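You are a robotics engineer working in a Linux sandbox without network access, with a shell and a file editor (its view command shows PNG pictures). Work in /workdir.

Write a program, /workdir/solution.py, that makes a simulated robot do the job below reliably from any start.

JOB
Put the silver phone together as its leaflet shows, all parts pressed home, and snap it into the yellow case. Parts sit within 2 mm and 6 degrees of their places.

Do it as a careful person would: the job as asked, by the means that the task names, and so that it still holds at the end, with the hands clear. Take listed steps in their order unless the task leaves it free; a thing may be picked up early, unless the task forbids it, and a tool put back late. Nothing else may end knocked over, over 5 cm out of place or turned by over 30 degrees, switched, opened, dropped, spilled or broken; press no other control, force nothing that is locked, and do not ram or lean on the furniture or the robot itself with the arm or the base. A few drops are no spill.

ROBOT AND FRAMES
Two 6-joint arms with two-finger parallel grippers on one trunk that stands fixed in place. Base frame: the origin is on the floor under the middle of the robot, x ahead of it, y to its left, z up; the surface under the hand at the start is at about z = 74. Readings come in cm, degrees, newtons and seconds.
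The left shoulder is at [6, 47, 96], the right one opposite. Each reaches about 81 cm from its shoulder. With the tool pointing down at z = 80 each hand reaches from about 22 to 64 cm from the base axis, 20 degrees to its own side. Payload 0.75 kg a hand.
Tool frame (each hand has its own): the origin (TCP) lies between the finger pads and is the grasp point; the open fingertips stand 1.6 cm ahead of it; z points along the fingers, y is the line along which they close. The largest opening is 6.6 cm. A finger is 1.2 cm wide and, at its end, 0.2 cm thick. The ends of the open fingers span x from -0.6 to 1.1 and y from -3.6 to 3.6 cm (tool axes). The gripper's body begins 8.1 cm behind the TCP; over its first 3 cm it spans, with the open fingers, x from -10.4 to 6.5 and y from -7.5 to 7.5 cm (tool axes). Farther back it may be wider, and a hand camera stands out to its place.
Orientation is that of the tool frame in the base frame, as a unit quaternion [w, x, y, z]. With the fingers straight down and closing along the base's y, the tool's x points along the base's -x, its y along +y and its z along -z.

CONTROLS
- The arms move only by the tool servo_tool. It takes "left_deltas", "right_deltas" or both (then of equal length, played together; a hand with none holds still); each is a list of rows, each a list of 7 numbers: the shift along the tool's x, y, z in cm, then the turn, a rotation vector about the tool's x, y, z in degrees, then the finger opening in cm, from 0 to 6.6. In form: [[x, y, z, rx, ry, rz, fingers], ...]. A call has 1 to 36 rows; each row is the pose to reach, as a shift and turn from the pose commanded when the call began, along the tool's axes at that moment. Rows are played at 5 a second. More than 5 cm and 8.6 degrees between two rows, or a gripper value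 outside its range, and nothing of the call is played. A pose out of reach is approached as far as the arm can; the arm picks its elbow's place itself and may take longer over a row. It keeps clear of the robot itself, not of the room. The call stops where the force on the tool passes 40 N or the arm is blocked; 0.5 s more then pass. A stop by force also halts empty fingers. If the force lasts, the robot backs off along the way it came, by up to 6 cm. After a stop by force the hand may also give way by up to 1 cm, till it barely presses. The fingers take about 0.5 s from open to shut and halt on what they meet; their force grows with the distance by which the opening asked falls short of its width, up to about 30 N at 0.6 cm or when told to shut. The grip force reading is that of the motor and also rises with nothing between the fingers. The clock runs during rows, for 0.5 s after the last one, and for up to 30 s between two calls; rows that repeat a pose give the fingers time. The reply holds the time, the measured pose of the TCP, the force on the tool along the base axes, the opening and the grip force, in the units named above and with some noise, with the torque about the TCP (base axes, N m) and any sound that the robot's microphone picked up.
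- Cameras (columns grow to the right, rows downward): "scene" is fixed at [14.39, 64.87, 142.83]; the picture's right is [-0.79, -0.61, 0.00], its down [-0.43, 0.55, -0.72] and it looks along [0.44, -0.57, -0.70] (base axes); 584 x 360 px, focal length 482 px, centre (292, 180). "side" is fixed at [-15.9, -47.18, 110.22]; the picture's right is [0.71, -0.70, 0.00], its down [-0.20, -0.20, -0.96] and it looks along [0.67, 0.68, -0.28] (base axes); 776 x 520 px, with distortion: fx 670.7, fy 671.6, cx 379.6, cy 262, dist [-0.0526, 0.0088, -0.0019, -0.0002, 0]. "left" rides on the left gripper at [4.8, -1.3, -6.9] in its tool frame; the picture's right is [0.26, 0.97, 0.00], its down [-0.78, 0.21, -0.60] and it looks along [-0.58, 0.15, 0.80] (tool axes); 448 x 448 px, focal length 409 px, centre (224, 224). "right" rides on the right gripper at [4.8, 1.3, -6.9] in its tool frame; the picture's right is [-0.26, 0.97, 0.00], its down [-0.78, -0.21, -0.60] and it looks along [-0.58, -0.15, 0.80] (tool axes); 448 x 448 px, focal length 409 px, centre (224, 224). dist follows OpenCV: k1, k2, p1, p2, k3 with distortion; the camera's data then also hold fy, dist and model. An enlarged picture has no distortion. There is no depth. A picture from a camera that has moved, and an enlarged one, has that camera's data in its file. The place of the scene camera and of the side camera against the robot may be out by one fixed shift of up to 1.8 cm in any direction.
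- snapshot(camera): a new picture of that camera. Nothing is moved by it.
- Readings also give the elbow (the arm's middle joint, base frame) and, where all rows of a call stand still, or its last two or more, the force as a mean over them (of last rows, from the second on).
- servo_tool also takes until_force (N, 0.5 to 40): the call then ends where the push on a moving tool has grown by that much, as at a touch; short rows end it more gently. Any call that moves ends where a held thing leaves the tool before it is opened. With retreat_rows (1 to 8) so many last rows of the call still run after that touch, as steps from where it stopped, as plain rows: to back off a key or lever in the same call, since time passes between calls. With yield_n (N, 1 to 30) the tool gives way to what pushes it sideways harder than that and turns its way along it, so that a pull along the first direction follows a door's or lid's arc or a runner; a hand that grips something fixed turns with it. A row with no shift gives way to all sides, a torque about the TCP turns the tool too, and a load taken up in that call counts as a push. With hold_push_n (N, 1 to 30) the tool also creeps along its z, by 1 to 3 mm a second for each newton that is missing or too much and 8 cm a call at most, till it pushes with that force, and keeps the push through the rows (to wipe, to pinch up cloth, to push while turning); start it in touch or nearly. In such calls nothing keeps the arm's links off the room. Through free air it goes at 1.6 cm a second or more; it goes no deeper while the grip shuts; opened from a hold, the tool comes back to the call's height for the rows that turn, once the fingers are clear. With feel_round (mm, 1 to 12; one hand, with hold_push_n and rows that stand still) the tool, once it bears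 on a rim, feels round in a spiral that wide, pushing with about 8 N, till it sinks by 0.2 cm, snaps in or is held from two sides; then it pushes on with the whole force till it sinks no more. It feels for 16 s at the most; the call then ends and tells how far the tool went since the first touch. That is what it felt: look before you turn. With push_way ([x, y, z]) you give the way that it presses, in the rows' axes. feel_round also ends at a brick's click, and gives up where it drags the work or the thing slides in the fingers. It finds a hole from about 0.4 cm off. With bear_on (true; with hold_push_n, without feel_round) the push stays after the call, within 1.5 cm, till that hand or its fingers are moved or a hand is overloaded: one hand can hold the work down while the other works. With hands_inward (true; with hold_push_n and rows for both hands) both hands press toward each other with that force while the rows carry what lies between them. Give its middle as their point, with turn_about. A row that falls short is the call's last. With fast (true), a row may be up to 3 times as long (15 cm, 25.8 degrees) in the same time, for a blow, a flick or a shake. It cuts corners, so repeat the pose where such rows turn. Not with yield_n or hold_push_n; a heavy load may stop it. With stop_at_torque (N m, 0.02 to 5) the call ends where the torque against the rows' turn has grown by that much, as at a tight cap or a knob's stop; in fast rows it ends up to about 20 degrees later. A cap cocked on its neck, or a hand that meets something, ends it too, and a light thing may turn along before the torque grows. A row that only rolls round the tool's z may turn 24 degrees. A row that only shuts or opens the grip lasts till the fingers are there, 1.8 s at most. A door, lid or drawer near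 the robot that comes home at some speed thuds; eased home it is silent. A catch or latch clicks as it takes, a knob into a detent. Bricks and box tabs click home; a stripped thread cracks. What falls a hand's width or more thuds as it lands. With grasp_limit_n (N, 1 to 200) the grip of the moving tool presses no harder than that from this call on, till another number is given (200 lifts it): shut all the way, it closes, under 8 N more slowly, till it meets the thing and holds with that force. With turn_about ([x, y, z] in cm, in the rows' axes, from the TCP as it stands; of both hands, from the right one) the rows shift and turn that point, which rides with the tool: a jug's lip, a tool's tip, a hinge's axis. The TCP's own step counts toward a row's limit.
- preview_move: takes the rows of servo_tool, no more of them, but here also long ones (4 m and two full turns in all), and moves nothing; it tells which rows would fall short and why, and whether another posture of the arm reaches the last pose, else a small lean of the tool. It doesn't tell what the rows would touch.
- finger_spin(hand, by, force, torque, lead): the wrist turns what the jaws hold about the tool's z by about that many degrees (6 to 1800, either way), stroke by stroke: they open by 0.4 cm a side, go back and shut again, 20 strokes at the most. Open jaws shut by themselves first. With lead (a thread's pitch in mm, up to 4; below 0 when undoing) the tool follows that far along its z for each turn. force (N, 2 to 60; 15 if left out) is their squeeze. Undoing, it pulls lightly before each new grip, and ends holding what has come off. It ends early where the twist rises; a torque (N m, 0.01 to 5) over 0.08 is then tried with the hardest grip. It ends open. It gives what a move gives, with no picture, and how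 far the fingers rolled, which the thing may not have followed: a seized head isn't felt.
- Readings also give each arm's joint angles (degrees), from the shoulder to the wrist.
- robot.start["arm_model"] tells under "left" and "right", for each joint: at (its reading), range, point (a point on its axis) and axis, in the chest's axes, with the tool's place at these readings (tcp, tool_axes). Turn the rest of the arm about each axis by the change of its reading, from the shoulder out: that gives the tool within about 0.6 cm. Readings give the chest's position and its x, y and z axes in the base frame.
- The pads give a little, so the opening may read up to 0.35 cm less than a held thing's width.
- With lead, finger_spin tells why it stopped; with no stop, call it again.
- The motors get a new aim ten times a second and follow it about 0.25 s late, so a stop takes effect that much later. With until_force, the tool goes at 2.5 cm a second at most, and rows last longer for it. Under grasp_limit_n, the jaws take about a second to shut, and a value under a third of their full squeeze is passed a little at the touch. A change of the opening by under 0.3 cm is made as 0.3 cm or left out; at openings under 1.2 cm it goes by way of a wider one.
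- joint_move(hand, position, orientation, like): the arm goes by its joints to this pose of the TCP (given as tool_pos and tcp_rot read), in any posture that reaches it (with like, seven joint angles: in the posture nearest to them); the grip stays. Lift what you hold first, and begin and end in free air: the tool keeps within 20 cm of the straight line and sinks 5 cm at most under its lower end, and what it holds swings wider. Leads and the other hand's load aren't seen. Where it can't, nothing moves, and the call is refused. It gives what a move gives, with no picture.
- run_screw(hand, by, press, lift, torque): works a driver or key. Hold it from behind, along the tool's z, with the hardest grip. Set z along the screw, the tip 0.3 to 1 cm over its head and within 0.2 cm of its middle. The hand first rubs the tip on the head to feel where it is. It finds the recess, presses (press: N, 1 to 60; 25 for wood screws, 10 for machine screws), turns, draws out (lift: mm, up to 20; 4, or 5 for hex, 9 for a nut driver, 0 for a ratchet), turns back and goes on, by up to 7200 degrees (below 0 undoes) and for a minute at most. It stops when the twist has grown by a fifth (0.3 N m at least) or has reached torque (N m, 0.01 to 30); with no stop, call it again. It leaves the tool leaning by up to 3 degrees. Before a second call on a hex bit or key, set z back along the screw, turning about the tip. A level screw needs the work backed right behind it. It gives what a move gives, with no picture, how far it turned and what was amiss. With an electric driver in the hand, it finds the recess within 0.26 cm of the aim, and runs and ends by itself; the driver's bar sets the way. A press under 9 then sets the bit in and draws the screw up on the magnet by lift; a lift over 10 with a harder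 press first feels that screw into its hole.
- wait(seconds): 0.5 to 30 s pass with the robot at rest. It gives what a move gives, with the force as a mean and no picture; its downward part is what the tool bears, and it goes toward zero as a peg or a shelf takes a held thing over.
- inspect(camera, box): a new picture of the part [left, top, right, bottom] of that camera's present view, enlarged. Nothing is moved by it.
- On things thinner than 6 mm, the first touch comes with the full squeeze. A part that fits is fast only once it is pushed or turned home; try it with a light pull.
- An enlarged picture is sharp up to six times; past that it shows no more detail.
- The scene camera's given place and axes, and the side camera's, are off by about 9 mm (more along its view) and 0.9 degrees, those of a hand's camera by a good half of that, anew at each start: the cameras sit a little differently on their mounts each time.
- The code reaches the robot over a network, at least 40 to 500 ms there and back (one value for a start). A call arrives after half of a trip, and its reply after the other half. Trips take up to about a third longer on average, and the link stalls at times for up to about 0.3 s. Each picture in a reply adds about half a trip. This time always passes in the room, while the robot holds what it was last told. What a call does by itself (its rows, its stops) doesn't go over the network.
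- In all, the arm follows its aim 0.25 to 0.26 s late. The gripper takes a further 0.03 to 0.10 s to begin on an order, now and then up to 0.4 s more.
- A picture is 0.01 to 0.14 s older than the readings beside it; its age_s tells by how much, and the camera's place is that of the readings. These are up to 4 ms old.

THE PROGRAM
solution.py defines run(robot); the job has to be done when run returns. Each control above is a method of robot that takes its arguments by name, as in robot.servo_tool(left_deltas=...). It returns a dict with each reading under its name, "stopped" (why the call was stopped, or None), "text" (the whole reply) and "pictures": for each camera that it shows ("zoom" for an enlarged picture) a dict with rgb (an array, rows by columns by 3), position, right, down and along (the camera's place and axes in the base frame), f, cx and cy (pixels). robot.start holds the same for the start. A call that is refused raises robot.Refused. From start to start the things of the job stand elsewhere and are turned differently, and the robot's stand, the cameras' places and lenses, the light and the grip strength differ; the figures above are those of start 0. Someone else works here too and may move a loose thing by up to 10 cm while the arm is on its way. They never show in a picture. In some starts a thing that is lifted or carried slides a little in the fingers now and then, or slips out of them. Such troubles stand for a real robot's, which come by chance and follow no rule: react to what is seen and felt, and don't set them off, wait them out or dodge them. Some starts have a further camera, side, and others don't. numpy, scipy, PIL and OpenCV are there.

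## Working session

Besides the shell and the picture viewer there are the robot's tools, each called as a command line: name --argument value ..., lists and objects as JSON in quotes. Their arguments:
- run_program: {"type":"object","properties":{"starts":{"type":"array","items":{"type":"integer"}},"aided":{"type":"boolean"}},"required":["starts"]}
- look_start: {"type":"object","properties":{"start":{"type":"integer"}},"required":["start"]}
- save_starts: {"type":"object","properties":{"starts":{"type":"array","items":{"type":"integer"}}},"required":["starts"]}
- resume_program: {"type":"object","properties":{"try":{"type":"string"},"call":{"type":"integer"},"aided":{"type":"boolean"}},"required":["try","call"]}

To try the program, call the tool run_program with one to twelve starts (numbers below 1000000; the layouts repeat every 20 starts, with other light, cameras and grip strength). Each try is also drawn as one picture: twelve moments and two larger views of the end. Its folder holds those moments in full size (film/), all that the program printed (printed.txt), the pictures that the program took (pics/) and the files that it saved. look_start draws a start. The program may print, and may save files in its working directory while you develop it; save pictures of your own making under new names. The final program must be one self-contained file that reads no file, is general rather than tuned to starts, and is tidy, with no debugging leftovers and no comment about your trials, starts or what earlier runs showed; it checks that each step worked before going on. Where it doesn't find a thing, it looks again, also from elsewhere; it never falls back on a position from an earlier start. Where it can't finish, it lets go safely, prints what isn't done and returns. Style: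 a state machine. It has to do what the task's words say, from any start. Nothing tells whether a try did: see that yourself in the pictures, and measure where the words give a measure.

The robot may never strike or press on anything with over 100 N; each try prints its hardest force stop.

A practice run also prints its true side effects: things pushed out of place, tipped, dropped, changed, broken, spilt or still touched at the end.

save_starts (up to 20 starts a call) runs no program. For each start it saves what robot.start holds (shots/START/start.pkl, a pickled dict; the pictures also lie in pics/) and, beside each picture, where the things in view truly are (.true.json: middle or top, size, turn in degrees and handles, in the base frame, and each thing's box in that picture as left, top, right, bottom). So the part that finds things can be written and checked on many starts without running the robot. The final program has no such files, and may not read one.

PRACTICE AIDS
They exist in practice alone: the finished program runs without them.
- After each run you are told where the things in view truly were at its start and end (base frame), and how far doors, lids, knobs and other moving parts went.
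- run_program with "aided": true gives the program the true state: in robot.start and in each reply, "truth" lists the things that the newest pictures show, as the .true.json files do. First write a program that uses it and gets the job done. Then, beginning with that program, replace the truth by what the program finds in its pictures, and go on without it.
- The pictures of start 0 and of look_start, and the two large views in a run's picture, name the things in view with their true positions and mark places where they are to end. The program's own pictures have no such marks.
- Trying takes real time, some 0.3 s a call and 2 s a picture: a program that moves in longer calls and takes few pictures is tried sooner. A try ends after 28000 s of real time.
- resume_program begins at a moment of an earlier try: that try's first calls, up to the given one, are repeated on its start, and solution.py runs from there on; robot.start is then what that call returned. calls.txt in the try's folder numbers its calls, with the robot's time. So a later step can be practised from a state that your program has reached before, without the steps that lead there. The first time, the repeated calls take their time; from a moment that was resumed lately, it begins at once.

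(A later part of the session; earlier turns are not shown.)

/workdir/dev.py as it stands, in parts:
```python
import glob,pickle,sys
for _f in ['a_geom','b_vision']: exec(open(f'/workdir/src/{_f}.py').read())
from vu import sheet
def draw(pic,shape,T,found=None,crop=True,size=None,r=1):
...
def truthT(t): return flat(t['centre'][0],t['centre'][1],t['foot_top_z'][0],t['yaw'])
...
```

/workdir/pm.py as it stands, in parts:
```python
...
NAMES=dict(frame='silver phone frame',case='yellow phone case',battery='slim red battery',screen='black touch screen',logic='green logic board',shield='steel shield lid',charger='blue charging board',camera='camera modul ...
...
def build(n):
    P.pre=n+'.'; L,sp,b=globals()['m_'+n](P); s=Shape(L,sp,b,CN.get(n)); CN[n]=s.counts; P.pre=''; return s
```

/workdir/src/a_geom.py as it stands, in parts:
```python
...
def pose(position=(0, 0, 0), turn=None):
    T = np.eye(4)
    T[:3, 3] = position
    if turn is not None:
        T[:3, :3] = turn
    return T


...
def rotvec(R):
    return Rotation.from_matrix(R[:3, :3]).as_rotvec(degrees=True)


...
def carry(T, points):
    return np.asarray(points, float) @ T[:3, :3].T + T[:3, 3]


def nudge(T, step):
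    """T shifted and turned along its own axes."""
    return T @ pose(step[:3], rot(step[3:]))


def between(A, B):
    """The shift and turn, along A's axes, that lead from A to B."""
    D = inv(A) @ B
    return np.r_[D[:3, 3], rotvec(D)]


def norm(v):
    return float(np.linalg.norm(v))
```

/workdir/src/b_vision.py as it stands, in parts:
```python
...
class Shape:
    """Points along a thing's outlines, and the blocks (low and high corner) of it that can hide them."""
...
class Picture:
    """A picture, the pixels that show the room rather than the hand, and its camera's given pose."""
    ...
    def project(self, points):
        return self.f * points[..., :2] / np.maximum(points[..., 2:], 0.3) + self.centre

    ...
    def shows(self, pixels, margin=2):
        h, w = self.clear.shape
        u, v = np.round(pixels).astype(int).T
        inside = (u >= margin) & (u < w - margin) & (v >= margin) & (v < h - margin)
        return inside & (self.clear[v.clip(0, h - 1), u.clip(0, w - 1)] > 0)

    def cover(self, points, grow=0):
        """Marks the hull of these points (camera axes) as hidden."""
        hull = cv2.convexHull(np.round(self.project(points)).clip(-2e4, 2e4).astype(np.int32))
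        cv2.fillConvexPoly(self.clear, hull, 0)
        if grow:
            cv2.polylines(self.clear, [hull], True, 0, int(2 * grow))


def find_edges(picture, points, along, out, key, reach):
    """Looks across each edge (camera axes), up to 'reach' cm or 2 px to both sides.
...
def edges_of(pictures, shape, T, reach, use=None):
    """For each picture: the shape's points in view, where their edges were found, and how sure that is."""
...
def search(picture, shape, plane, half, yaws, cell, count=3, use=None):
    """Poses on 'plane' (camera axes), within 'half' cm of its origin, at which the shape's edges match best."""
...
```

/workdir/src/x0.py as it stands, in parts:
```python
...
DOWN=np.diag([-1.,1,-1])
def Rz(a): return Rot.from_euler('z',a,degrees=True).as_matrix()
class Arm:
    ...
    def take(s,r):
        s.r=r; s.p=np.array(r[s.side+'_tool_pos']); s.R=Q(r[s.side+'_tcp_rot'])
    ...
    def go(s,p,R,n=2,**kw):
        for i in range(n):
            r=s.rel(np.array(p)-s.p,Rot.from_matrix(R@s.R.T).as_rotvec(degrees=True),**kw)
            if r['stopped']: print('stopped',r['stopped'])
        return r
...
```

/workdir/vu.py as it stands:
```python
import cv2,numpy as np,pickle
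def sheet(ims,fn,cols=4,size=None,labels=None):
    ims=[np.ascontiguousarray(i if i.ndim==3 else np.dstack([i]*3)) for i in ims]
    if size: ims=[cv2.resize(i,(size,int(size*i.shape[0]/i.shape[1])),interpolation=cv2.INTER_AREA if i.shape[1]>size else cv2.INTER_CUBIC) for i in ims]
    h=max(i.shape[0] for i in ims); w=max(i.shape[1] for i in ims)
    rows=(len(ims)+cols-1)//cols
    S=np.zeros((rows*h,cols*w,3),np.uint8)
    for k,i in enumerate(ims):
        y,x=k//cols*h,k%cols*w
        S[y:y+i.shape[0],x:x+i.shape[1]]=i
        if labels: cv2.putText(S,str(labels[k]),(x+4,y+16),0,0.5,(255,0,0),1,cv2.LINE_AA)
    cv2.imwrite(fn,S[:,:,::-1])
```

View /workdir/v/a.png

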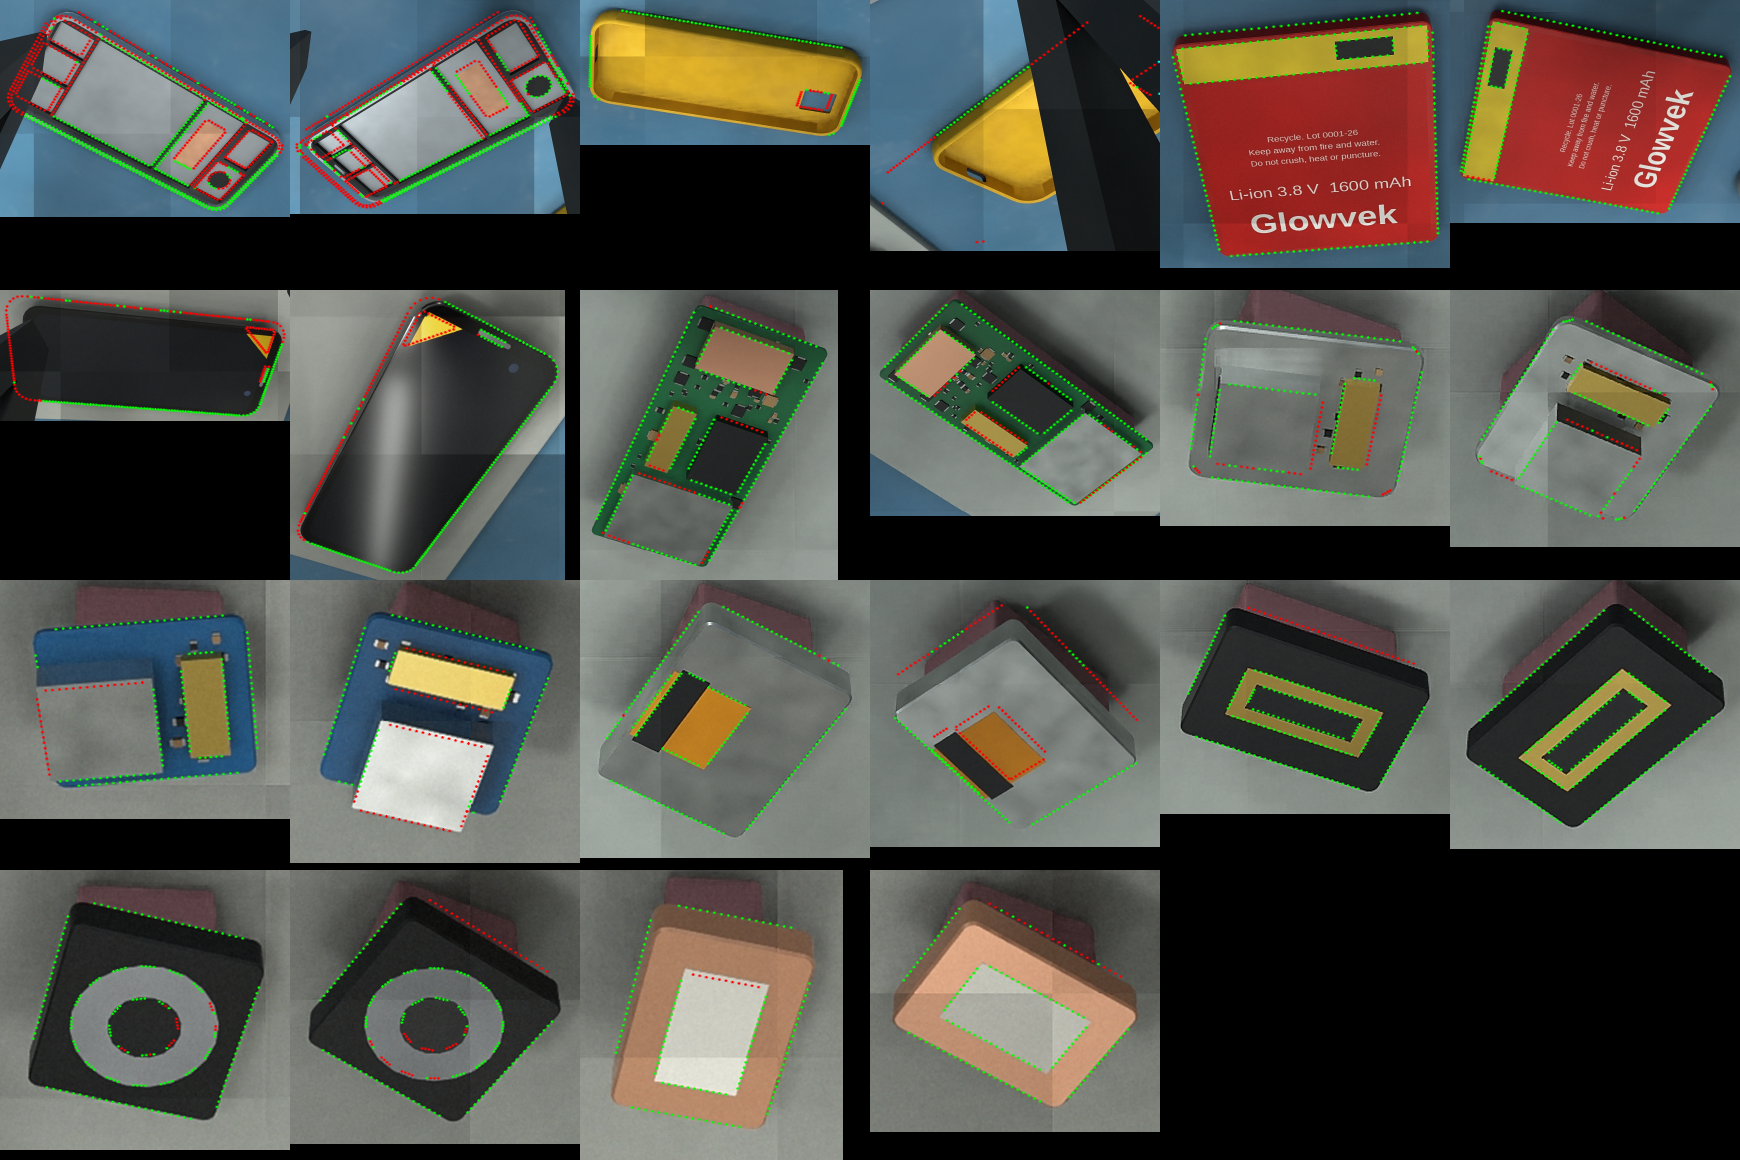

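```bash
cd /workdir; cat > t4.py <<'E'
from dev import *
o=pickle.load(open('runs/006_start5/out.pkl','rb'))
ims=[]
def enh(a): return (255*(a/255.)**.55).astype(np.uint8)
p=o[('slim red battery',0)]; print(p['cx'],p['f'])
p=o[('silver phone frame',0)]
ims=[enh(p['rgb'][520:920,180:580]),enh(p['rgb'][760:1160,1340:1740])]
p=o[('left',1.5)]; ims.append(cv2.resize(enh(p['rgb'][290:490,400:600]),None,fx=2,fy=2,interpolation=cv2.INTER_CUBIC))
p=o[('left',0)]; ims.append(cv2.resize(enh(p['rgb'][290:490,400:600]),None,fx=2,fy=2,interpolation=cv2.INTER_CUBIC))
sheet(ims,'v/a.png',4)
p=o[('silver phone frame',0)]
print(inv(pose(p['tp'],p['tR']))@Picture(p).given)
p=o[('right',0)]
print(inv(pose(p['tp'],p['tR']))@Picture(p).given)
E
python3 t4.py
```

```text
672.0 1635.3
[[ 2.54622802e-01 -7.75244285e-01 -5.78068791e-01  4.67755628e+00]
 [ 9.67039968e-01  2.04718065e-01  1.51407441e-01 -1.10468143e+00]
 [ 9.63370845e-04 -5.97567412e-01  8.01818096e-01 -6.72654043e+00]
 [ 0.00000000e+00  0.00000000e+00  0.00000000e+00  1.00000000e+00]]
[[-2.55941400e-01 -7.75257422e-01 -5.77468553e-01  4.68859574e+00]
 [ 9.66692029e-01 -2.05703340e-01 -1.52291358e-01  1.16010241e+00]
 [-7.22204821e-04 -5.97211910e-01  8.02083171e-01 -6.88840565e+00]
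 [ 0.00000000e+00  0.00000000e+00  0.00000000e+00  1.00000000e+00]]
```

View /workdir/v/a.png

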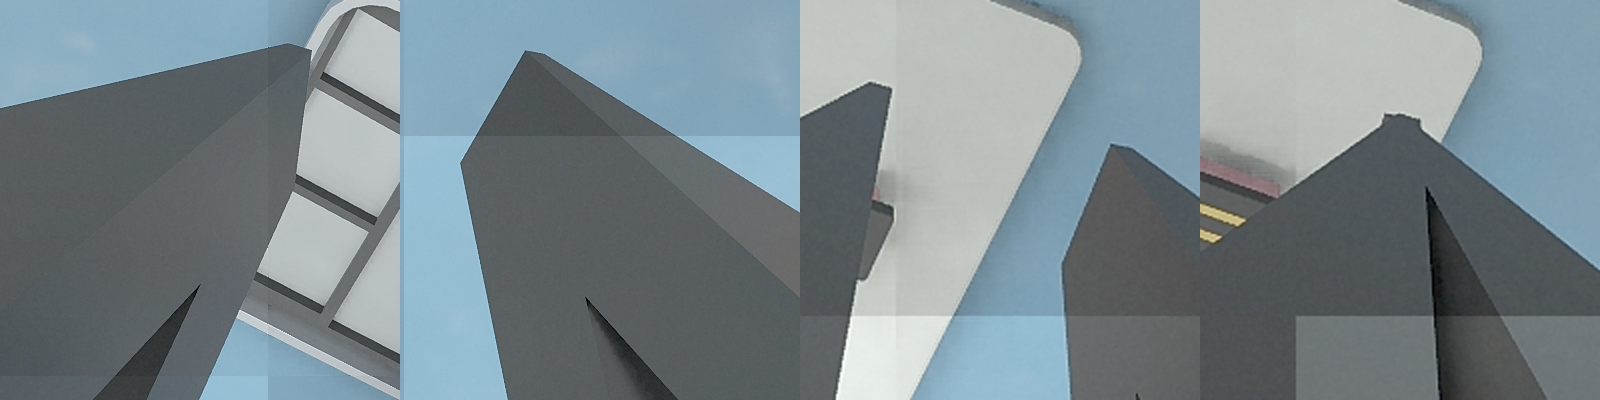

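```bash
cd /workdir; cat > t5.py <<'E'
from dev import *
o=pickle.load(open('runs/006_start5/out.pkl','rb'))
def segs(v,g):
    w,t,d,ax,ay,cx,cy,bx,by,tz=v; out=[]
    for s in (1,-1):
        a=np.array([w,s*(g/2+d+t),1.6+tz]); b=np.array([w,s*(g/2+d),1.6]); c=np.array([-w,s*(g/2+d),1.6])
        out+=[('ab',s,a,b,[0,0,1]),('bc',s,b,c,[0,-s,.5]),('a',s,a,a+2.4*np.array([ax,s*ay,-1]),[0,s,0]),('c',s,c,c+2.4*np.array([cx,s*cy,-1]),[0,-s,0]),('b',s,b,b+2.4*np.array([bx,s*by,-1]),[0,-s,0])]
    return out
def mount(p): return inv(pose(p['tp'],p['tR']))@Picture(p).given
p4=o[('silver phone frame',0)]; M0=mount(p4)
def pr(M,X): X=carry(inv(M),X); return 408.8*X[...,:2]/X[...,2:]+223.5
def res(x):
    v=[x[0],x[1],x[2],*x[3:7],0,0,0]; M=nudge(M0,x[7:]); r=[]
    S={(n,s):(a,b) for n,s,a,b,_ in segs(v,6.61)}
    for (n,s,k),uv in {('ab',-1,0):(468,563),('ab',-1,1):(491,570),('bc',-1,1):(476,698),('ab',1,1):(1466,810),('ab',1,0):(1485,814),('bc',1,1):(1400,923)}.items():
        r+=list(pr(M,S[n,s][k])-np.array(uv)/4)
    def ln(S,n,s,uv):
        a,b=pr(M,np.array(S[n,s])); d=(b-a)/norm(b-a); e=np.array(uv)-a; return d[0]*e[1]-d[1]*e[0]
    r+=[ln(S,'a',-1,(0,167)),ln(S,'c',-1,(0,409)),ln(S,'a',1,(448,251.5)),ln(S,'c',1,(393.5,448))]
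    S={(n,s):(a,b) for n,s,a,b,_ in segs(v,3.01)}
    r+=[ln(S,'a',-1,(2,236))*.3,ln(S,'a',1,(448,305))*.3,ln(S,'c',1,(311,400))*.3]
    return np.r_[r,x[10:]/3]
x=least_squares(res,[.6,.13,0,.2,.3,0,0,0,0,0,0,0,0]).x; print(x.round(3),res(x).round(1))
v=np.array([x[0],x[1],x[2],*x[3:7],x[3],x[6],0]); Ms={'left':nudge(M0,x[7:]),'right':mount(o[('right',6.6)])}
views=[('left',o[('silver phone frame',k)]) for k in (0,2)]+[('right',o[('black touch screen',3)])]+[(s,o[(s,g)]) for s in Ms for g in (6.6,5,3,1.5)]
views=[(s,Picture(p),p['grip']) for s,p in views]
def samp(v,g,eye):
    P=[];A=[];O=[];N=[]
    for n,s,a,b,out in segs(v,g):
        hid=(eye[1]-b[1]*0-s*g/2)*s>-0.15   # inner face turned away
        if n=='b' and not hid: continue
        if n in('c','bc') and (eye[1]-s*g/2)*s>-0.5: continue
        for t in np.linspace(.3,.7,3) if n=='ab' else np.linspace(.1,.9,10) if n=='bc' else np.linspace(.05,1,20):
            P.append(a+t*(b-a));A.append((b-a)/norm(b-a));O.append(out);N.append(n)
    return np.array(P),np.array(A),np.array(O,float),np.array(N)
for it,reach in enumerate([.6,.5,.4,.3,.2,.1,.05,.03,.03]):
    obs=[]
    for s,p,g in views:
        eye=Ms[s][:3,3].copy(); P,A,O,N=samp(v,g,eye); T=inv(Ms[s]); X=carry(T,P)
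        px,ac,c,span=find_edges(p,X,A@T[:3,:3].T,O@T[:3,:3].T,np.full(len(P),2),reach)
        obs.append((s,p,g,eye,px,ac,(c>15)*p.shows(px)*p.shows(p.project(X)),N))
    def res2(y,split=False):
        M={'left':nudge(Ms['left'],y[10:16]),'right':nudge(Ms['right'],y[16:22])}; r=[]
        for s,p,g,eye,px,ac,w,N in obs:
            P=samp(y[:10],g,eye)[0]; r.append(w*np.einsum('ij,ij->i',p.project(carry(inv(M[s]),P))-px,ac)*817/p.f)
        if split: return r
        return np.r_[np.concatenate(r),(y[:10]-v)*(100 if it<3 else .1),between(M0,M['left'])[3:]*.3,between(mount(o[('right',6.6)]),M['right'])[3:]*.3]
    y=least_squares(res2,np.r_[v,np.zeros(12)],loss='cauchy',f_scale=max(.4,reach*15)).x
    r=res2(y,True); v=y[:10]; Ms={'left':nudge(Ms['left'],y[10:16]),'right':nudge(Ms['right'],y[16:22])}
print(v.round(4)); 
for s,G in (('left',M0),('right',mount(o[('right',6.6)]))): print(s,Ms[s][:3,3].round(3),G[:3,3].round(3),rotvec(Ms[s]@inv(G)).round(2))
for (s,p,g,eye,px,ac,w,N),rr in zip(obs,r): print(s,g,{n:(round(float(np.median(rr[(N==n)&w])),2),int(((N==n)&w).sum())) for n in sorted(set(N.tolist())) if ((N==n)&w).any()})
E
python3 t5.py
```

```text
[ 0.532  0.156  0.214  0.29   0.252 -0.184  0.045  0.087 -0.103 -2.172
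  0.085 -3.576 -1.295] [-0.1 -0.1 -0.2 -0.4  0.3  0.6 -0.3 -0.3  0.1 -0.1  0.7 -0.3  0.2 -0.1
 -1.3  0.1  0.3  2.7 -1.1  0.  -1.2 -0.4]
[ 0.5013  0.1526 -0.0038  0.1981  0.4385 -0.3437  0.092  -0.369   0.0439
  0.0236]
left [ 5.35  -2.06  -7.735] [ 4.678 -1.105 -6.727] [ 0.1   0.51 -0.73]
right [ 4.512  1.465 -7.713] [ 4.678  1.18  -6.918] [-0.52  0.2   0.2 ]
left 6.61 {'a': (-0.07, 38), 'ab': (-0.14, 6), 'bc': (0.0, 20), 'c': (-0.07, 38)}
left 6.61 {'a': (-0.07, 37), 'ab': (-0.15, 5), 'bc': (-0.01, 19), 'c': (-0.09, 40)}
right 6.61 {'a': (-0.06, 37), 'ab': (-0.16, 6), 'bc': (-0.06, 20), 'c': (-0.2, 40)}
left 6.61 {'a': (0.01, 38), 'ab': (0.02, 6), 'bc': (0.08, 20), 'c': (-0.02, 40)}
left 5.0 {'a': (-0.12, 40), 'ab': (-0.01, 6), 'bc': (0.25, 10), 'c': (0.28, 20)}
left 3.01 {'a': (0.21, 40), 'ab': (-0.05, 6), 'b': (0.18, 12), 'bc': (-0.33, 10), 'c': (-0.09, 20)}
left 1.5 {'a': (0.08, 40), 'ab': (-0.06, 6), 'b': (-0.07, 19), 'bc': (-0.2, 10), 'c': (0.21, 20)}
right 6.61 {'a': (0.05, 37), 'ab': (0.02, 6), 'bc': (0.05, 20), 'c': (-0.06, 40)}
right 5.0 {'a': (-0.11, 40), 'ab': (0.01, 6), 'bc': (0.25, 20), 'c': (0.28, 40)}
right 3.01 {'a': (0.09, 40), 'ab': (0.03, 6), 'b': (-1.48, 12), 'bc': (-0.27, 10), 'c': (0.06, 20)}
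right 1.5 {'a': (0.01, 40), 'ab': (0.01, 6), 'b': (1.36, 11), 'bc': (-0.06, 10), 'c': (0.31, 16)}
```

```bash
cd /workdir; cat > src/c_fingers.py <<'E'


# ---------------------------------------------------------------- the fingers as the hand's camera sees them

TIP = 1.6               # the fingertips lie this far along the tool's z
TIP_HALF = 0.50         # half their width
TIP_THICK = 0.153
OUTER_EDGE = np.array([0.198, 0.4385, -1])      # ways in which a finger's long edges run back from its tip
FAR_EDGE = np.array([-0.344, 0.092, -1])
INNER_EDGE = np.array([0.198, 0.0, -1])


def finger_corners(opening):
    """Outer, inner and far corner of the tip of the finger on the +y side (tool axes)."""
    y = opening / 2
    return np.array([[TIP_HALF, y + TIP_THICK, TIP + 0.02], [TIP_HALF, y, TIP], [-TIP_HALF, y, TIP]])


class FingerEdges:
    """The edges of both open fingers, made to be fitted like a Shape."""

    def __init__(self, opening):
        outer, inner, far = finger_corners(opening)
        rows = []
        for a, b, out, n in [(outer, inner, (0, 0, 1), 3), (inner, far, (0, -1, 0.5), 10),
                             (outer, outer + 2.2 * OUTER_EDGE, (0, 1, 0), 20), (far, far + 2.2 * FAR_EDGE, (0, -1, 0), 20)]:
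            for t in np.linspace(0.3, 0.7, n) if n == 3 else np.linspace(0.08, 0.92, n):
                rows += [np.array([a + t * (b - a), (b - a) / norm(b - a), out]) * (1, side, 1) for side in (1, -1)]
        self.top, self.along, self.out = np.array(rows).transpose(1, 0, 2)
        self.key, self.weight = np.full(len(rows), KEYS.index("dark")), np.ones(len(rows))

    def seen_from(self, eye):
        inner_face = self.out[:, 1] * self.top[:, 1] < 0
        return self.top, ~inner_face | ((self.top[:, 1] - eye[1]) * np.sign(self.top[:, 1]) > 0.5)


def find_mount(picture, opening, given):
    """Where the hand's camera truly sits in the tool frame, judged by the open fingers in its picture."""
    edges = FingerEdges(opening)
    points, out = carry(inv(given), edges.top), edges.out @ given[:3, :3]
    light = cv2.GaussianBlur(picture.rgb.max(2), (0, 0), 1.5)
    lateral = np.arange(-2.4, 2.41, 0.1)
    shifts = np.array(np.meshgrid(lateral, lateral, np.arange(-3.3, 3.31, 0.3))).reshape(3, -1).T
    score = np.zeros(len(shifts))
    for point, way in zip(points, out):
        pixels = [picture.project(point + shifts + side * way).astype(np.float32)[None] for side in (0.12, -0.12)]
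        a, b = [np.hstack([cv2.remap(light, part, None, cv2.INTER_LINEAR, borderValue=-1e4)
                           for part in np.array_split(p, 4, axis=1)])[0] for p in pixels]
        score += np.where((a >= 0) & (b >= 0), np.clip((a - b) / (np.abs(a + b) + 20), -0.3, 0.3), 0.05)
    guess = pose(shifts[np.argmax(score)]) @ inv(given)
    return fit([picture], edges, guess, (1, 1, 1, 0.7, 0.7, 0.7), (0.25, 0.15, 0.08, 0.04, 0.02))
E
sed -i "s/\['a_geom','b_vision'\]/['a_geom','b_vision','c_fingers']/" dev.py
cat >> dev.py <<'E'
def Q(q): return Rotation.from_quat([q[1],q[2],q[3],q[0]]).as_matrix()
E
cat > t6.py <<'E'
from dev import *
import time
ims=[];R=[]
for s in range(20):
    d=pickle.load(open(f'shots/{s}/start.pkl','rb')); line=''
    for side in ('left','right'):
        p=Picture(d['pictures'][side]); G=inv(pose(d[side+'_tool_pos'],Q(d[side+'_tcp_rot'])))@p.given
        t=time.time(); F=find_mount(p,d[side+'_grip_width'],G); M=inv(F.T)
        line+=f' | {F.score:.2f} {G[:3,3].round(1)} {M[:3,3].round(1)} {rotvec(M@inv(G)).round(1)}'
        R.append([*(M[:3,3]-G[:3,3])*[1,1 if side=='left' else -1,1],*rotvec(M@inv(G))*([1,1,1] if side=='left' else [-1,1,-1])])
        if s<12: ims.append(draw(p,FingerEdges(6.61),F.T,F.found,False,224))
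    print(s,line)
print(np.median(R,0),np.std(R,0),time.time()-t)
sheet(ims,'v/a.png',8)
E
python3 t6.py
```

```text
0  | 1.00 [ 4.9 -1.2 -7. ] [ 3.3 -0.6 -5.9] [-0.  -0.7  0.2] | 0.90 [ 4.7  1.2 -6.9] [ 4.5  1.  -7.2] [-0.3 -0.2 -0. ]
1  | 1.00 [ 4.9 -1.2 -7. ] [ 4. -1. -7.] [ 0.5 -0.2 -0.4] | 0.98 [ 4.7  1.2 -6.9] [ 3.9  1.2 -6.7] [ 0.1 -0.5  0.2]
2  | 1.00 [ 4.9 -1.2 -6.9] [ 3.9 -0.8 -6.2] [-0.3 -0.3 -0.2] | 0.90 [ 4.7  1.2 -6.9] [ 4.3  1.2 -6.8] [-0.1 -0.1 -0.2]
3  | 1.00 [ 4.9 -1.2 -7. ] [ 4.1 -1.2 -6.8] [-0.2  0.  -0.5] | 0.99 [ 4.7  1.2 -6.9] [ 4.6  1.6 -7.1] [0.1 0.6 0.1]
4  | 1.00 [ 4.9 -1.2 -6.9] [ 3.4 -0.9 -6. ] [-0.1 -0.6  0.2] | 0.94 [ 4.7  1.2 -6.9] [ 3.7  1.1 -6.3] [ 0.7  0.1 -0.2]
5  | 1.00 [ 4.7 -1.1 -6.6] [ 5.4 -2.1 -7.7] [ 0.2  0.5 -0.6] | 0.98 [ 4.7  1.2 -6.9] [ 4.5  1.5 -7.7] [-0.4  0.2  0.3]
6  | 0.99 [ 4.9 -1.2 -6.9] [ 3.9 -1.5 -6.1] [ 0.2 -0.1 -0.3] | 0.98 [ 4.7  1.2 -6.9] [ 4.9  0.9 -7.1] [-0.1 -0.3  0.6]
7  | 1.00 [ 4.9 -1.2 -7. ] [ 4.8 -1.4 -6.9] [-0.1 -0.1  0.1] | 0.98 [ 4.7  1.2 -6.9] [ 4.2  1.4 -7.4] [-0.   0.5  0.8]
8  | 0.96 [ 4.9 -1.2 -6.9] [ 4.6 -1.3 -7.3] [-0.8 -0.1  0.4] | 0.99 [ 4.7  1.2 -6.9] [ 4.   1.2 -6.7] [ 0.4  0.4 -0.1]
9  | 0.97 [ 5.  -1.2 -6.9] [ 4.7 -0.9 -8.2] [ 0.3  0.6 -0.2] | 1.00 [ 4.7  1.2 -6.9] [ 3.9  1.7 -6.1] [-0.2 -0.2 -0.1]
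10  | 1.00 [ 4.9 -1.2 -7. ] [ 4.4 -1.4 -6.8] [0.3 0.3 0.2] | 0.99 [ 4.7  1.2 -6.9] [ 4.5  1.2 -6.9] [-0.3 -0.5  0.3]
11  | 0.98 [ 4.9 -1.2 -7. ] [ 4.5 -1.3 -7.3] [ 0.2  0.4 -0.3] | 0.92 [ 4.7  1.2 -6.9] [ 5.2  1.3 -7.8] [-0.1  0.1 -0.3]
12  | 1.00 [ 4.9 -1.1 -7. ] [ 4.7 -1.3 -7.4] [-0.2  0.   0.1] | 1.00 [ 4.7  1.2 -6.9] [ 4.9  1.3 -6.6] [-0.1  0.5  0.5]
13  | 0.99 [ 4.9 -1.2 -7. ] [ 4.2 -1.  -7. ] [-0.2  0.2 -0.5] | 0.86 [ 4.7  1.2 -6.9] [ 4.2  1.  -6.2] [0.3 0.2 0.4]
14  | 0.98 [ 4.9 -1.2 -6.9] [ 4.8 -1.4 -7.3] [0.  0.4 0. ] | 0.98 [ 4.7  1.2 -6.9] [ 4.   1.3 -6.9] [ 0.2  0.  -0.3]
15  | 0.98 [ 4.9 -1.2 -7. ] [ 3.4 -1.  -5.8] [ 0.3 -0.2 -0.2] | 0.98 [ 4.7  1.2 -6.9] [ 3.9  1.  -7. ] [-0.3  0.4 -0. ]
16  | 1.00 [ 4.9 -1.2 -6.9] [ 4.9 -1.  -7. ] [ 0.1  0.  -0.1] | 0.99 [ 4.7  1.2 -6.9] [ 5.4  1.3 -7.4] [ 0.5  0.2 -0.2]
17  | 1.00 [ 4.9 -1.2 -7. ] [ 4.1 -1.  -6.9] [ 0.3  0.5 -0.4] | 1.00 [ 4.7  1.2 -6.9] [ 4.5  1.7 -8. ] [-0.2  0.1  0.2]
18  | 1.00 [ 4.9 -1.2 -7. ] [ 4.4 -0.9 -7.4] [-0.1  0.1 -0.2] | 0.99 [ 4.7  1.2 -6.9] [ 4.2  1.1 -6.3] [ 0.1 -0.1  0.1]
19  | 1.00 [ 4.9 -1.2 -7. ] [ 5.1 -0.9 -7.1] [-0.3 -0.  -0.2] | 1.00 [ 4.7  1.2 -6.9] [ 4.   1.9 -5.9] [-0.1  0.1  0.2]
[-0.46124144  0.00314664 -0.03833436  0.05244992  0.05780408 -0.16055086] [0.5338169  0.29253232 0.6054224  0.28468391 0.32552468 0.28483102] 0.17183136940002441
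```

View /workdir/v/a.png

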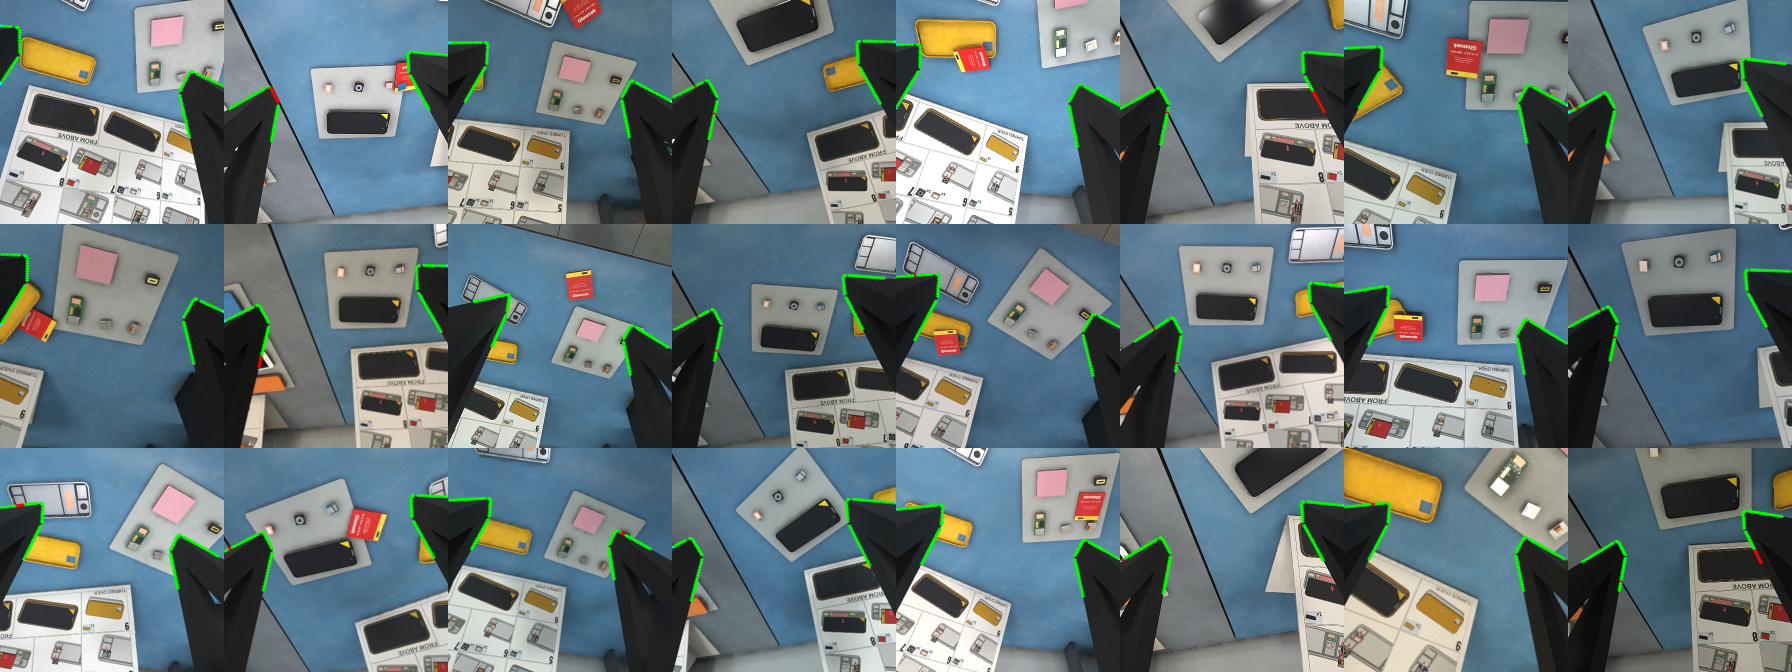

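```bash
cd /workdir
python3 - <<'E'
s=open('src/c_fingers.py').read()
s=s.replace('''TIP = 1.6               # the fingertips lie this far along the tool's z
TIP_HALF = 0.50         # half their width
''','''TIP = pose((0.37, 0, 1.6))      # the hand's frame: the middle of the fingertips' ends, in the tool frame
TIP_HALF = 0.50                 # half a fingertip's width
''').replace("INNER_EDGE = np.array([0.198, 0.0, -1])\n","").replace("TIP + 0.02]","0.02]").replace("y, TIP]","y, 0]").replace("(tool axes)","(hand axes)").replace("in the tool frame, judged","in the hand's frame, judged")
s+='''

def cover_fingers(picture, mount, opening):
    outer, inner, far = finger_corners(opening)
    y = opening / 2
    wedge = [outer, inner, far, outer + 4 * OUTER_EDGE, inner + 4 * OUTER_EDGE * (1, 0, 1), far + 4 * FAR_EDGE]
    knuckle = [(x, y + dy, z) for x, z in [(1.3, -3.3), (2.0, -4.0), (2.0, -5.5), (-1.6, -3.3), (-2.2, -7)] for dy in (0.1, 2.0)]
    for part in (wedge, knuckle):
        for side in (1, -1):
            picture.cover(carry(inv(mount), np.array(part) * (1, side, 1)), 2.5 + picture.f / 400)
'''
open('src/c_fingers.py','w').write(s)
E
cat > ba.py <<'E'
from pm import *
def bundle(views,objs,fixed=(),reaches=(.1,.06,.04,.03,.02),verbose=True):
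    """views: list of dict(pics,T (world->cam), names); objs: name->(model, posefn)"""
    for n in objs: build(objs[n][0]); objs[n][1]()
    models={objs[n][0] for n in objs}
    free=[k for k in P.v if (k.split('.')[0] in models or k.split('.')[0]=='@'+k.split('.')[0][1:] and k.split('.')[0][1:] in objs) and k not in fixed]
    for reach in reaches:
        S={m:build(m) for m in models}; obs=[]
        for vi,v in enumerate(views):
            for n in v['names']:
                T=v['T']@objs[n][1](); sh=S[objs[n][0]]
                for pic,i,pts,px,ac,sure,span in edges_of(v['pics'],sh,T,reach):
                    obs.append((vi,n,pic,i,pts[:,2]!=sh.top[i,2],px,ac,sure,span))
        def resid(S,Ts,only=None):
            W={n:objs[n][1]() for n in objs}; out=[]
            for vi,n,pic,i,ft,px,ac,sure,span in obs:
                sh=S[objs[n][0]]; pts=sh.top[i].copy(); pts[ft,2]=sh.foot[i][ft]
                out.append(np.einsum('ij,ij->i',px-pic.project(carry(Ts[vi]@W[n],pts)),ac))
            return np.concatenate(out)
        sure=np.concatenate([o[7] for o in obs]); span=np.concatenate([np.full(len(o[3]),o[8]) for o in obs]); vid=np.concatenate([np.full(len(o[3]),o[0]) for o in obs])
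        Ts=[v['T'] for v in views]; r0=resid(S,Ts); J=np.zeros((len(r0),len(free)+6*len(views)),np.float32)
        for a,k in enumerate(free):
            P.v[k]+=1e-4; S2=dict(S)
            if k[0]!='@': S2[k.split('.')[0]]=build(k.split('.')[0])
            J[:,a]=(r0-resid(S2,Ts))/1e-4; P.v[k]-=1e-4
        for a in range(6):
            d=(r0-resid(S,[pose(np.eye(6)[a][:3]*1e-4,rot(np.eye(6)[a][3:]*1e-4))@T for T in Ts]))/1e-4
            J[np.arange(len(r0)),len(free)+6*vid+a]=d
        x=np.zeros(J.shape[1]); lam=np.r_[np.full(len(free),1/.1**2),np.full(6*len(views),1.)]
        for f in (.5,.35,.25,.18,.18,.18):
            r=r0-J@x; sc=np.maximum(.35,span*f); w=sure/(1+(r/sc)**2)**2/sc**2
            H=(J.T@(w[:,None].astype(np.float32)*J)).astype(float)+np.diag(lam); x=np.linalg.solve(H,J.T@(w*r0))
        for a,k in enumerate(free): P.v[k]+=x[a]
        for vi,v in enumerate(views): d=x[len(free)+6*vi:][:6]; v['T']=pose(d[:3],rot(d[3:]))@v['T']
    r=r0-J@x; sd=np.sqrt(np.diag(np.linalg.inv(H)))
    if verbose:
        print('rms',np.sqrt(np.average(r**2,weights=w)),'inl',np.mean(np.abs(r)<1))
        last=None
        for a,k in enumerate(free):
            m,nm=k.split('.')
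            print(('\n'+m+': ' if m!=last else '')+f'{nm}={P.v[k]:.3f}'+('?' if sd[a]>.01 else ''),end=' '); last=m
        print()
def find(p,sh,T0,half=3.5,yaws=np.arange(-6,7,3),dz=(-2,-1,0,1,2),pics=None):
    big=sh.top.max()>2; c=[]
    for z in dz: c+=search(p,sh,T0@pose((0,0,z)),half,yaws,.15 if big else .07,1)
    c.sort(key=lambda a:-a[0])
    return max((fit(pics or [p],sh,T,[1,1,1,3,3,5],(.4,.3,.2,.1,.05,.03) if big else (.12,.08,.05,.03)) for s,T in c[:3]),key=lambda F:F.score)
E
cat > t7.py <<'E'
from ba import *
o=pickle.load(open('runs/006_start5/out.pkl','rb'))
M={}
for s in ('left','right'):
    q=o[(s,6.6)]; p=Picture(q); M[s]=inv(find_mount(p,6.61,inv(pose(q['tp'],q['tR'])@TIP)@p.given).T)
def PP(q):
    p=Picture(q); cover_fingers(p,M[q['side']],q['grip']); return p
ims=[]
for s in M:
  for g in (6.6,3,1.5,0):
    p=PP(o[(s,g)]); ims.append(draw(p,FingerEdges(g),inv(M[s]),None,False,224))
sheet(ims,'v/a.png',8)
for n,full in NAMES.items():
    sh=build(n); views=[]
    for k in range(4):
        p=PP(o[(full,k) if n!='case' else ('silver phone frame',k)]); T0=inv(p.given)@truthT(o['T'][full])
        F=find(p,sh,T0); views.append(dict(pics=[p],T=F.T,names=[n])); print(round(F.score,2),end=' ')
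    bundle(views,{n:(n,lambda:np.eye(4))},fixed=[n+'.outsy' if n in('logic','camera','earpiece','charger','motor') else n+'.outsx','frame.floor','logic.h','shield.h','charger.h','screen.h','battery.h','case.h'])
pickle.dump(P.v,open('pv.pkl','wb'))
E
python3 t7.py
```

```text
0.71 0.72 0.69 0.72 rms 0.11874118435080615 inl 0.9563193698532044

frame: rib=0.327 h=0.621 pcamerax=-5.302 pcameray=1.270 pcamerasx=1.793 pcamerasy=2.297 pearpiecex=-5.302 pearpiecey=-1.265 pearpiecesx=1.488 pearpiecesy=2.197 plogicx=-3.019 plogicy=-0.000 plogicsx=2.298 plogicsy=5.132 pbatteryx=1.239 pbatteryy=-0.000 pbatterysx=5.844 pbatterysy=5.132 pspeakerx=5.191 pspeakery=1.549 pspeakersx=1.690 pspeakersy=1.730 pchargerx=5.191 pchargery=-0.236 pchargersx=1.687 pchargersy=1.545 pmotorx=5.191 pmotory=-1.784 pmotorsx=1.688 pmotorsy=1.240 cux=-3.019 cuy=0.003 cusx=1.225 cusy=3.049 dx=-5.302 dy=1.270 dr=0.618 insx=12.490 insy=5.629 outsy=5.960 foot=0.026 
0.73 0.72 1.0 0.96 rms 0.09228717066542645 inl 0.8105263157894737

case: outsy=6.372? foot=0.052? holex=-5.065? holey=1.244? holesx=1.629? holesy=1.783? floor=0.156? 
1.0 1.0 0.98 0.99 rms 0.12617297059577887 inl 0.9815217391304348

battery: outsy=5.013 foot=0.037 yx=2.358 ysx=0.814 ysy=4.828 kx=2.397 ky=-1.204 ksx=0.406 ksy=1.109 
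0.93 0.89 0.93 0.95 rms 0.14737815691751546 inl 0.9518768046198267

screen: outsy=5.770 foot=0.130 tx=-5.833 ty2=-1.188 ty=-2.562 tx2=-4.402 slotx=-6.021 slotsx=0.187 slotsy=1.340? 
0.86 0.79 0.77 0.84 rms 0.13887823840308286 inl 0.9629629629629629

logic: canx=0.000 cany=1.552 cansx=1.814 cansy=1.511 chipx=-0.403 chipy=-0.101 chipsx=0.907 chipsy=1.307 goldx=0.601 goldy=-0.102 goldsx=0.415 goldsy=1.316 cux=0.098 cuy=-1.955 cusx=1.317 cusy=0.815 zcan=0.265 zchip=0.265 zgold=0.263 zcu=0.248 outsx=2.187 
0.61 0.9 0.83 0.91 rms 0.15289238968222071 inl 0.830607476635514

shield: goldx=-0.460 goldsx=0.304 goldsy=0.929 canx=0.338 cansx=0.915 cansy=0.904 zgold=0.167 zcan=0.358 outsy=1.696 
0.83 0.91 0.76 0.79 rms 0.15691600687543542 inl 0.9004149377593361

charger: goldx=-0.463 goldsx=0.316 goldsy=0.930 canx=0.371? cansx=0.904? cansy=0.929 zgold=0.205 zcan=0.368 outsx=1.643 
0.99 0.91 0.96 0.92 rms 0.1163690486861971 inl 0.954177897574124

camera: h=0.355 kx=0.603 ksx=0.304 ksy=1.002 outsx=1.696 orx=0.384 orsx=0.866 orsy=0.903 zor=0.391 zk=0.392 
0.85 1.0 1.0 0.93 rms 0.08940641087379071 inl 1.0

earpiece: h=0.287 outsx=1.401 gsx=0.609 gsy=1.407 zg=0.324 ksx=0.306 ksy=1.104 
0.92 1.0 0.76 0.76 rms 0.1312197208768002 inl 1.0

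speaker: h=0.332 outsy=1.642 r1=0.612 zg=0.361 r2=0.321 
0.91 0.99 0.85 0.83 rms 0.15009228705261862 inl 0.9428571428571428

motor: h=0.327 outsx=1.663 wsx=1.056 wsy=0.637 zg=0.348 
```

View /workdir/v/a.png

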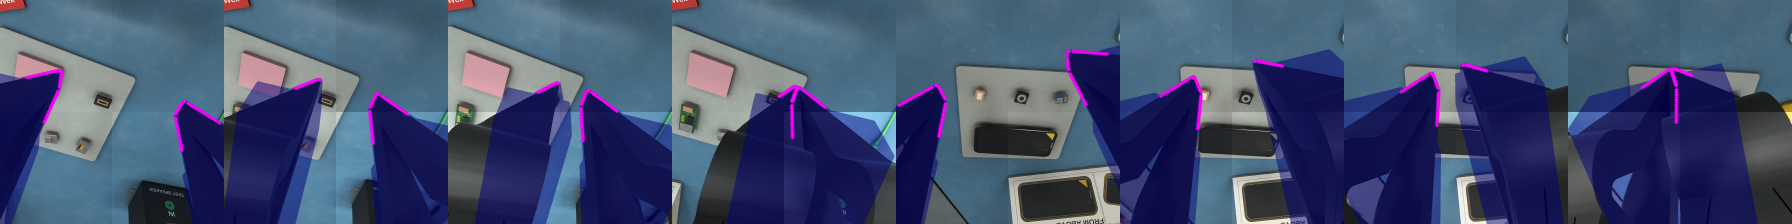

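```bash
cd /workdir; python3 - <<'E'
from dev import *
o=pickle.load(open('runs/006_start5/out.pkl','rb'))
q=o[('left',6.6)]; p=Picture(q); M=inv(find_mount(p,6.61,inv(pose(q['tp'],q['tR'])@TIP)@p.given).T)
def tri(obs):
    def r(X): 
        out=[]
        for g,s,uv in obs:
            Y=carry(inv(M),[X[0],s*(g/2+X[1]),X[2]]); out+=list(408.8*Y[:2]/Y[2]+223.5-uv)
        return out
    x=least_squares(r,[1,0,-3]); print(x.x.round(2),np.round(x.fun,1))
tri([(3,-1,(145,277)),(1.5,-1,(205,290))])
tri([(0,-1,(108,262)),(1.5,-1,(50,249))])
print(M[:3,3])
E
```

```text
[ 1.78  0.56 -5.75] [-0.1  0.6  0.1 -0.6]
[ 1.48  2.57 -5.27] [ 0.1 -0.7 -0.1  0.7]
[ 5.35891094 -2.0535703  -9.35077054]
```

```bash
cd /workdir; cat src/x0.py - > solution.py <<'E'
import sys; sys.path.insert(0,'/workdir')
import ba
from ba import P,build,find,Picture,inv,truthT,NAMES,carry,pose,flat,TIP
def run(robot):
    P.v.update(pickle.load(open('/workdir/pv.pkl','rb')))
    T={t['name']:t for t in robot.start['truth']}
    out={'truth':robot.start['truth'],'start':robot.start,'views':[],'log':[]}
    L=Arm(robot,'left'); Rr=Arm(robot,'right')
    def look(a,c,dist,yaw,tilt):
        R=Rz(yaw)@Rot.from_euler('y',tilt,degrees=True).as_matrix()@DOWN
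        sg=-1 if a is L else 1
        cam=np.array([4.8,1.3*sg,-6.9]); al=np.array([-.58,-.15*sg,.8])
        a.go(c-R@(cam+al*dist),R)
    boards=sorted([t['centre'] for t in robot.start['truth'] if t['name']=='square parts board'],key=lambda c:-c[1])
    Rr.go([30,-35,102],DOWN,1)
    for a,c,names in ((L,boards[0],['logic','shield','camera','earpiece']),(L,[36,12,74],['frame','case','battery']),(Rr,boards[1],['charger','speaker','motor','screen'])):
        if a is Rr: L.go([30,35,102],DOWN,1)
        for yaw,tilt in [(0,0),(0,20),(-70,0),(-130,0),(60,0),(120,0)]:
            look(a,np.array(c),25,yaw,tilt); a.take(robot.wait(seconds=6))
            v=dict(side=a.side,r={k:x for k,x in a.r.items() if k!='truth'},pics=[robot.snapshot(camera=a.side)['pictures'][a.side]],T={})
            p=Picture(v['pics'][0])
            for n in names:
                sh=build(n); F=find(p,sh,inv(p.given)@truthT(T[NAMES[n]]),4.5,[-4,0,4],(-1.5,0,1.5)); v['T'][n]=(F.T,F.score)
                px=p.project(carry(F.T,sh.top)); h=int(np.clip(np.ptp(px,axis=0).max()/2+8,38,150)); u,w=np.clip((px.min(0)+px.max(0))/2,h,448-h).astype(int).tolist()
                v['pics'].append(robot.inspect(camera=a.side,box=[u-h,w-h,u+h,w+h])['pictures']['zoom'])
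            out['views'].append(v)
        a.go(np.array(c)+[0,0,20],DOWN,1)
    a=Rr; c=np.array(T['silver phone frame']['centre'])
    def log(tag,cmd,pic=False):
        e=dict(tag=tag,cmd=cmd,r={k:x for k,x in a.r.items() if k not in('truth','text')})
        if pic: e['pic']=robot.snapshot(camera=a.side)['pictures'][a.side]; e['r2']=robot.wait(seconds=.5)['right_tool_pos']
        out['log'].append(e)
    a.go(c+[0,0,7],Rz(90)@DOWN); log('go',np.zeros(6),1)
    for ax in range(6):
        for k,sg in enumerate([1]*12+[-1]*24+[1]*12):
            d=np.zeros(6); d[ax]=sg*(.15 if ax<3 else .5)
            a.take(robot.servo_tool(right_deltas=[[*map(float,d),6.6]])); log(ax,d,k%4==3)
    pickle.dump(out,open('out.pkl','wb'))
E
```

```text
(no output)
```

run_program --starts '[12]' --aided true

```text
start 12: the program ran to its end; ended at 667 s after 579 calls; force stops 0; side effects: none; picture: runs/007_start12/film.png
truly, at the start (base frame, cm): yellow phone case middle [44.7, 6.7, 74.4], turned -85.0 degrees; earpiece speaker middle [31.2, 35.9, 75.5], turned -21.0 degrees; square loudspeaker middle [32.3, -12.4, 75.5], turned -120.0 degrees; vibration motor middle [30.6, -17.6, 75.5], turned -28.0 degrees; silver phone frame middle [32.8, 7.4, 74.3], turned -91.0 degrees; green logic board middle [34.9, 23.3, 75.4], turned -111.0 degrees; steel shield lid middle [38.2, 27.9, 75.4], turned -97.0 degrees; camera module middle [39.6, 32.7, 75.5], turned -120.0 degrees; blue charging board middle [34.0, -7.1, 75.5], turned -100.0 degrees; slim red battery middle [24.4, 14.8, 74.2], turned -143.0 degrees; black touch screen middle [40.4, -15.0, 75.4], turned -111.0 degrees; square parts board middle [33.1, 29.3, 74.6], turned -111.0 degrees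; square parts board middle [37.1, -13.9, 74.6], turned -108.0 degrees; smartphone leaflet middle [67.4, 17.1, 87.3], turned -74.0 degrees; green plug middle [42.2, 57.1, 74.5], turned -90.0 degrees; long parts board middle [49.3, -48.8, 74.6], turned -90.0 degrees
truly, at the end (base frame, cm): yellow phone case middle [44.7, 6.7, 74.4], turned -85.0 degrees; earpiece speaker middle [31.2, 35.9, 75.5], turned -21.0 degrees; square loudspeaker middle [32.3, -12.4, 75.5], turned -120.0 degrees; vibration motor middle [30.6, -17.6, 75.5], turned -28.0 degrees; silver phone frame middle [32.8, 7.4, 74.3], turned -91.0 degrees; green logic board middle [34.9, 23.3, 75.4], turned -111.0 degrees; steel shield lid middle [38.2, 27.9, 75.4], turned -97.0 degrees; camera module middle [39.6, 32.7, 75.5], turned -120.0 degrees; blue charging board middle [34.0, -7.1, 75.5], turned -100.0 degrees; slim red battery middle [24.4, 14.8, 74.2], turned -143.0 degrees; black touch screen middle [40.4, -15.0, 75.4], turned -111.0 degrees; square parts board middle [37.1, -13.9, 74.6], turned -108.0 degrees; square parts board middle [33.1, 29.3, 74.6], turned -111.0 degrees; smartphone leaflet middle [67.4, 17.1, 87.3], turned -74.0 degrees
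```

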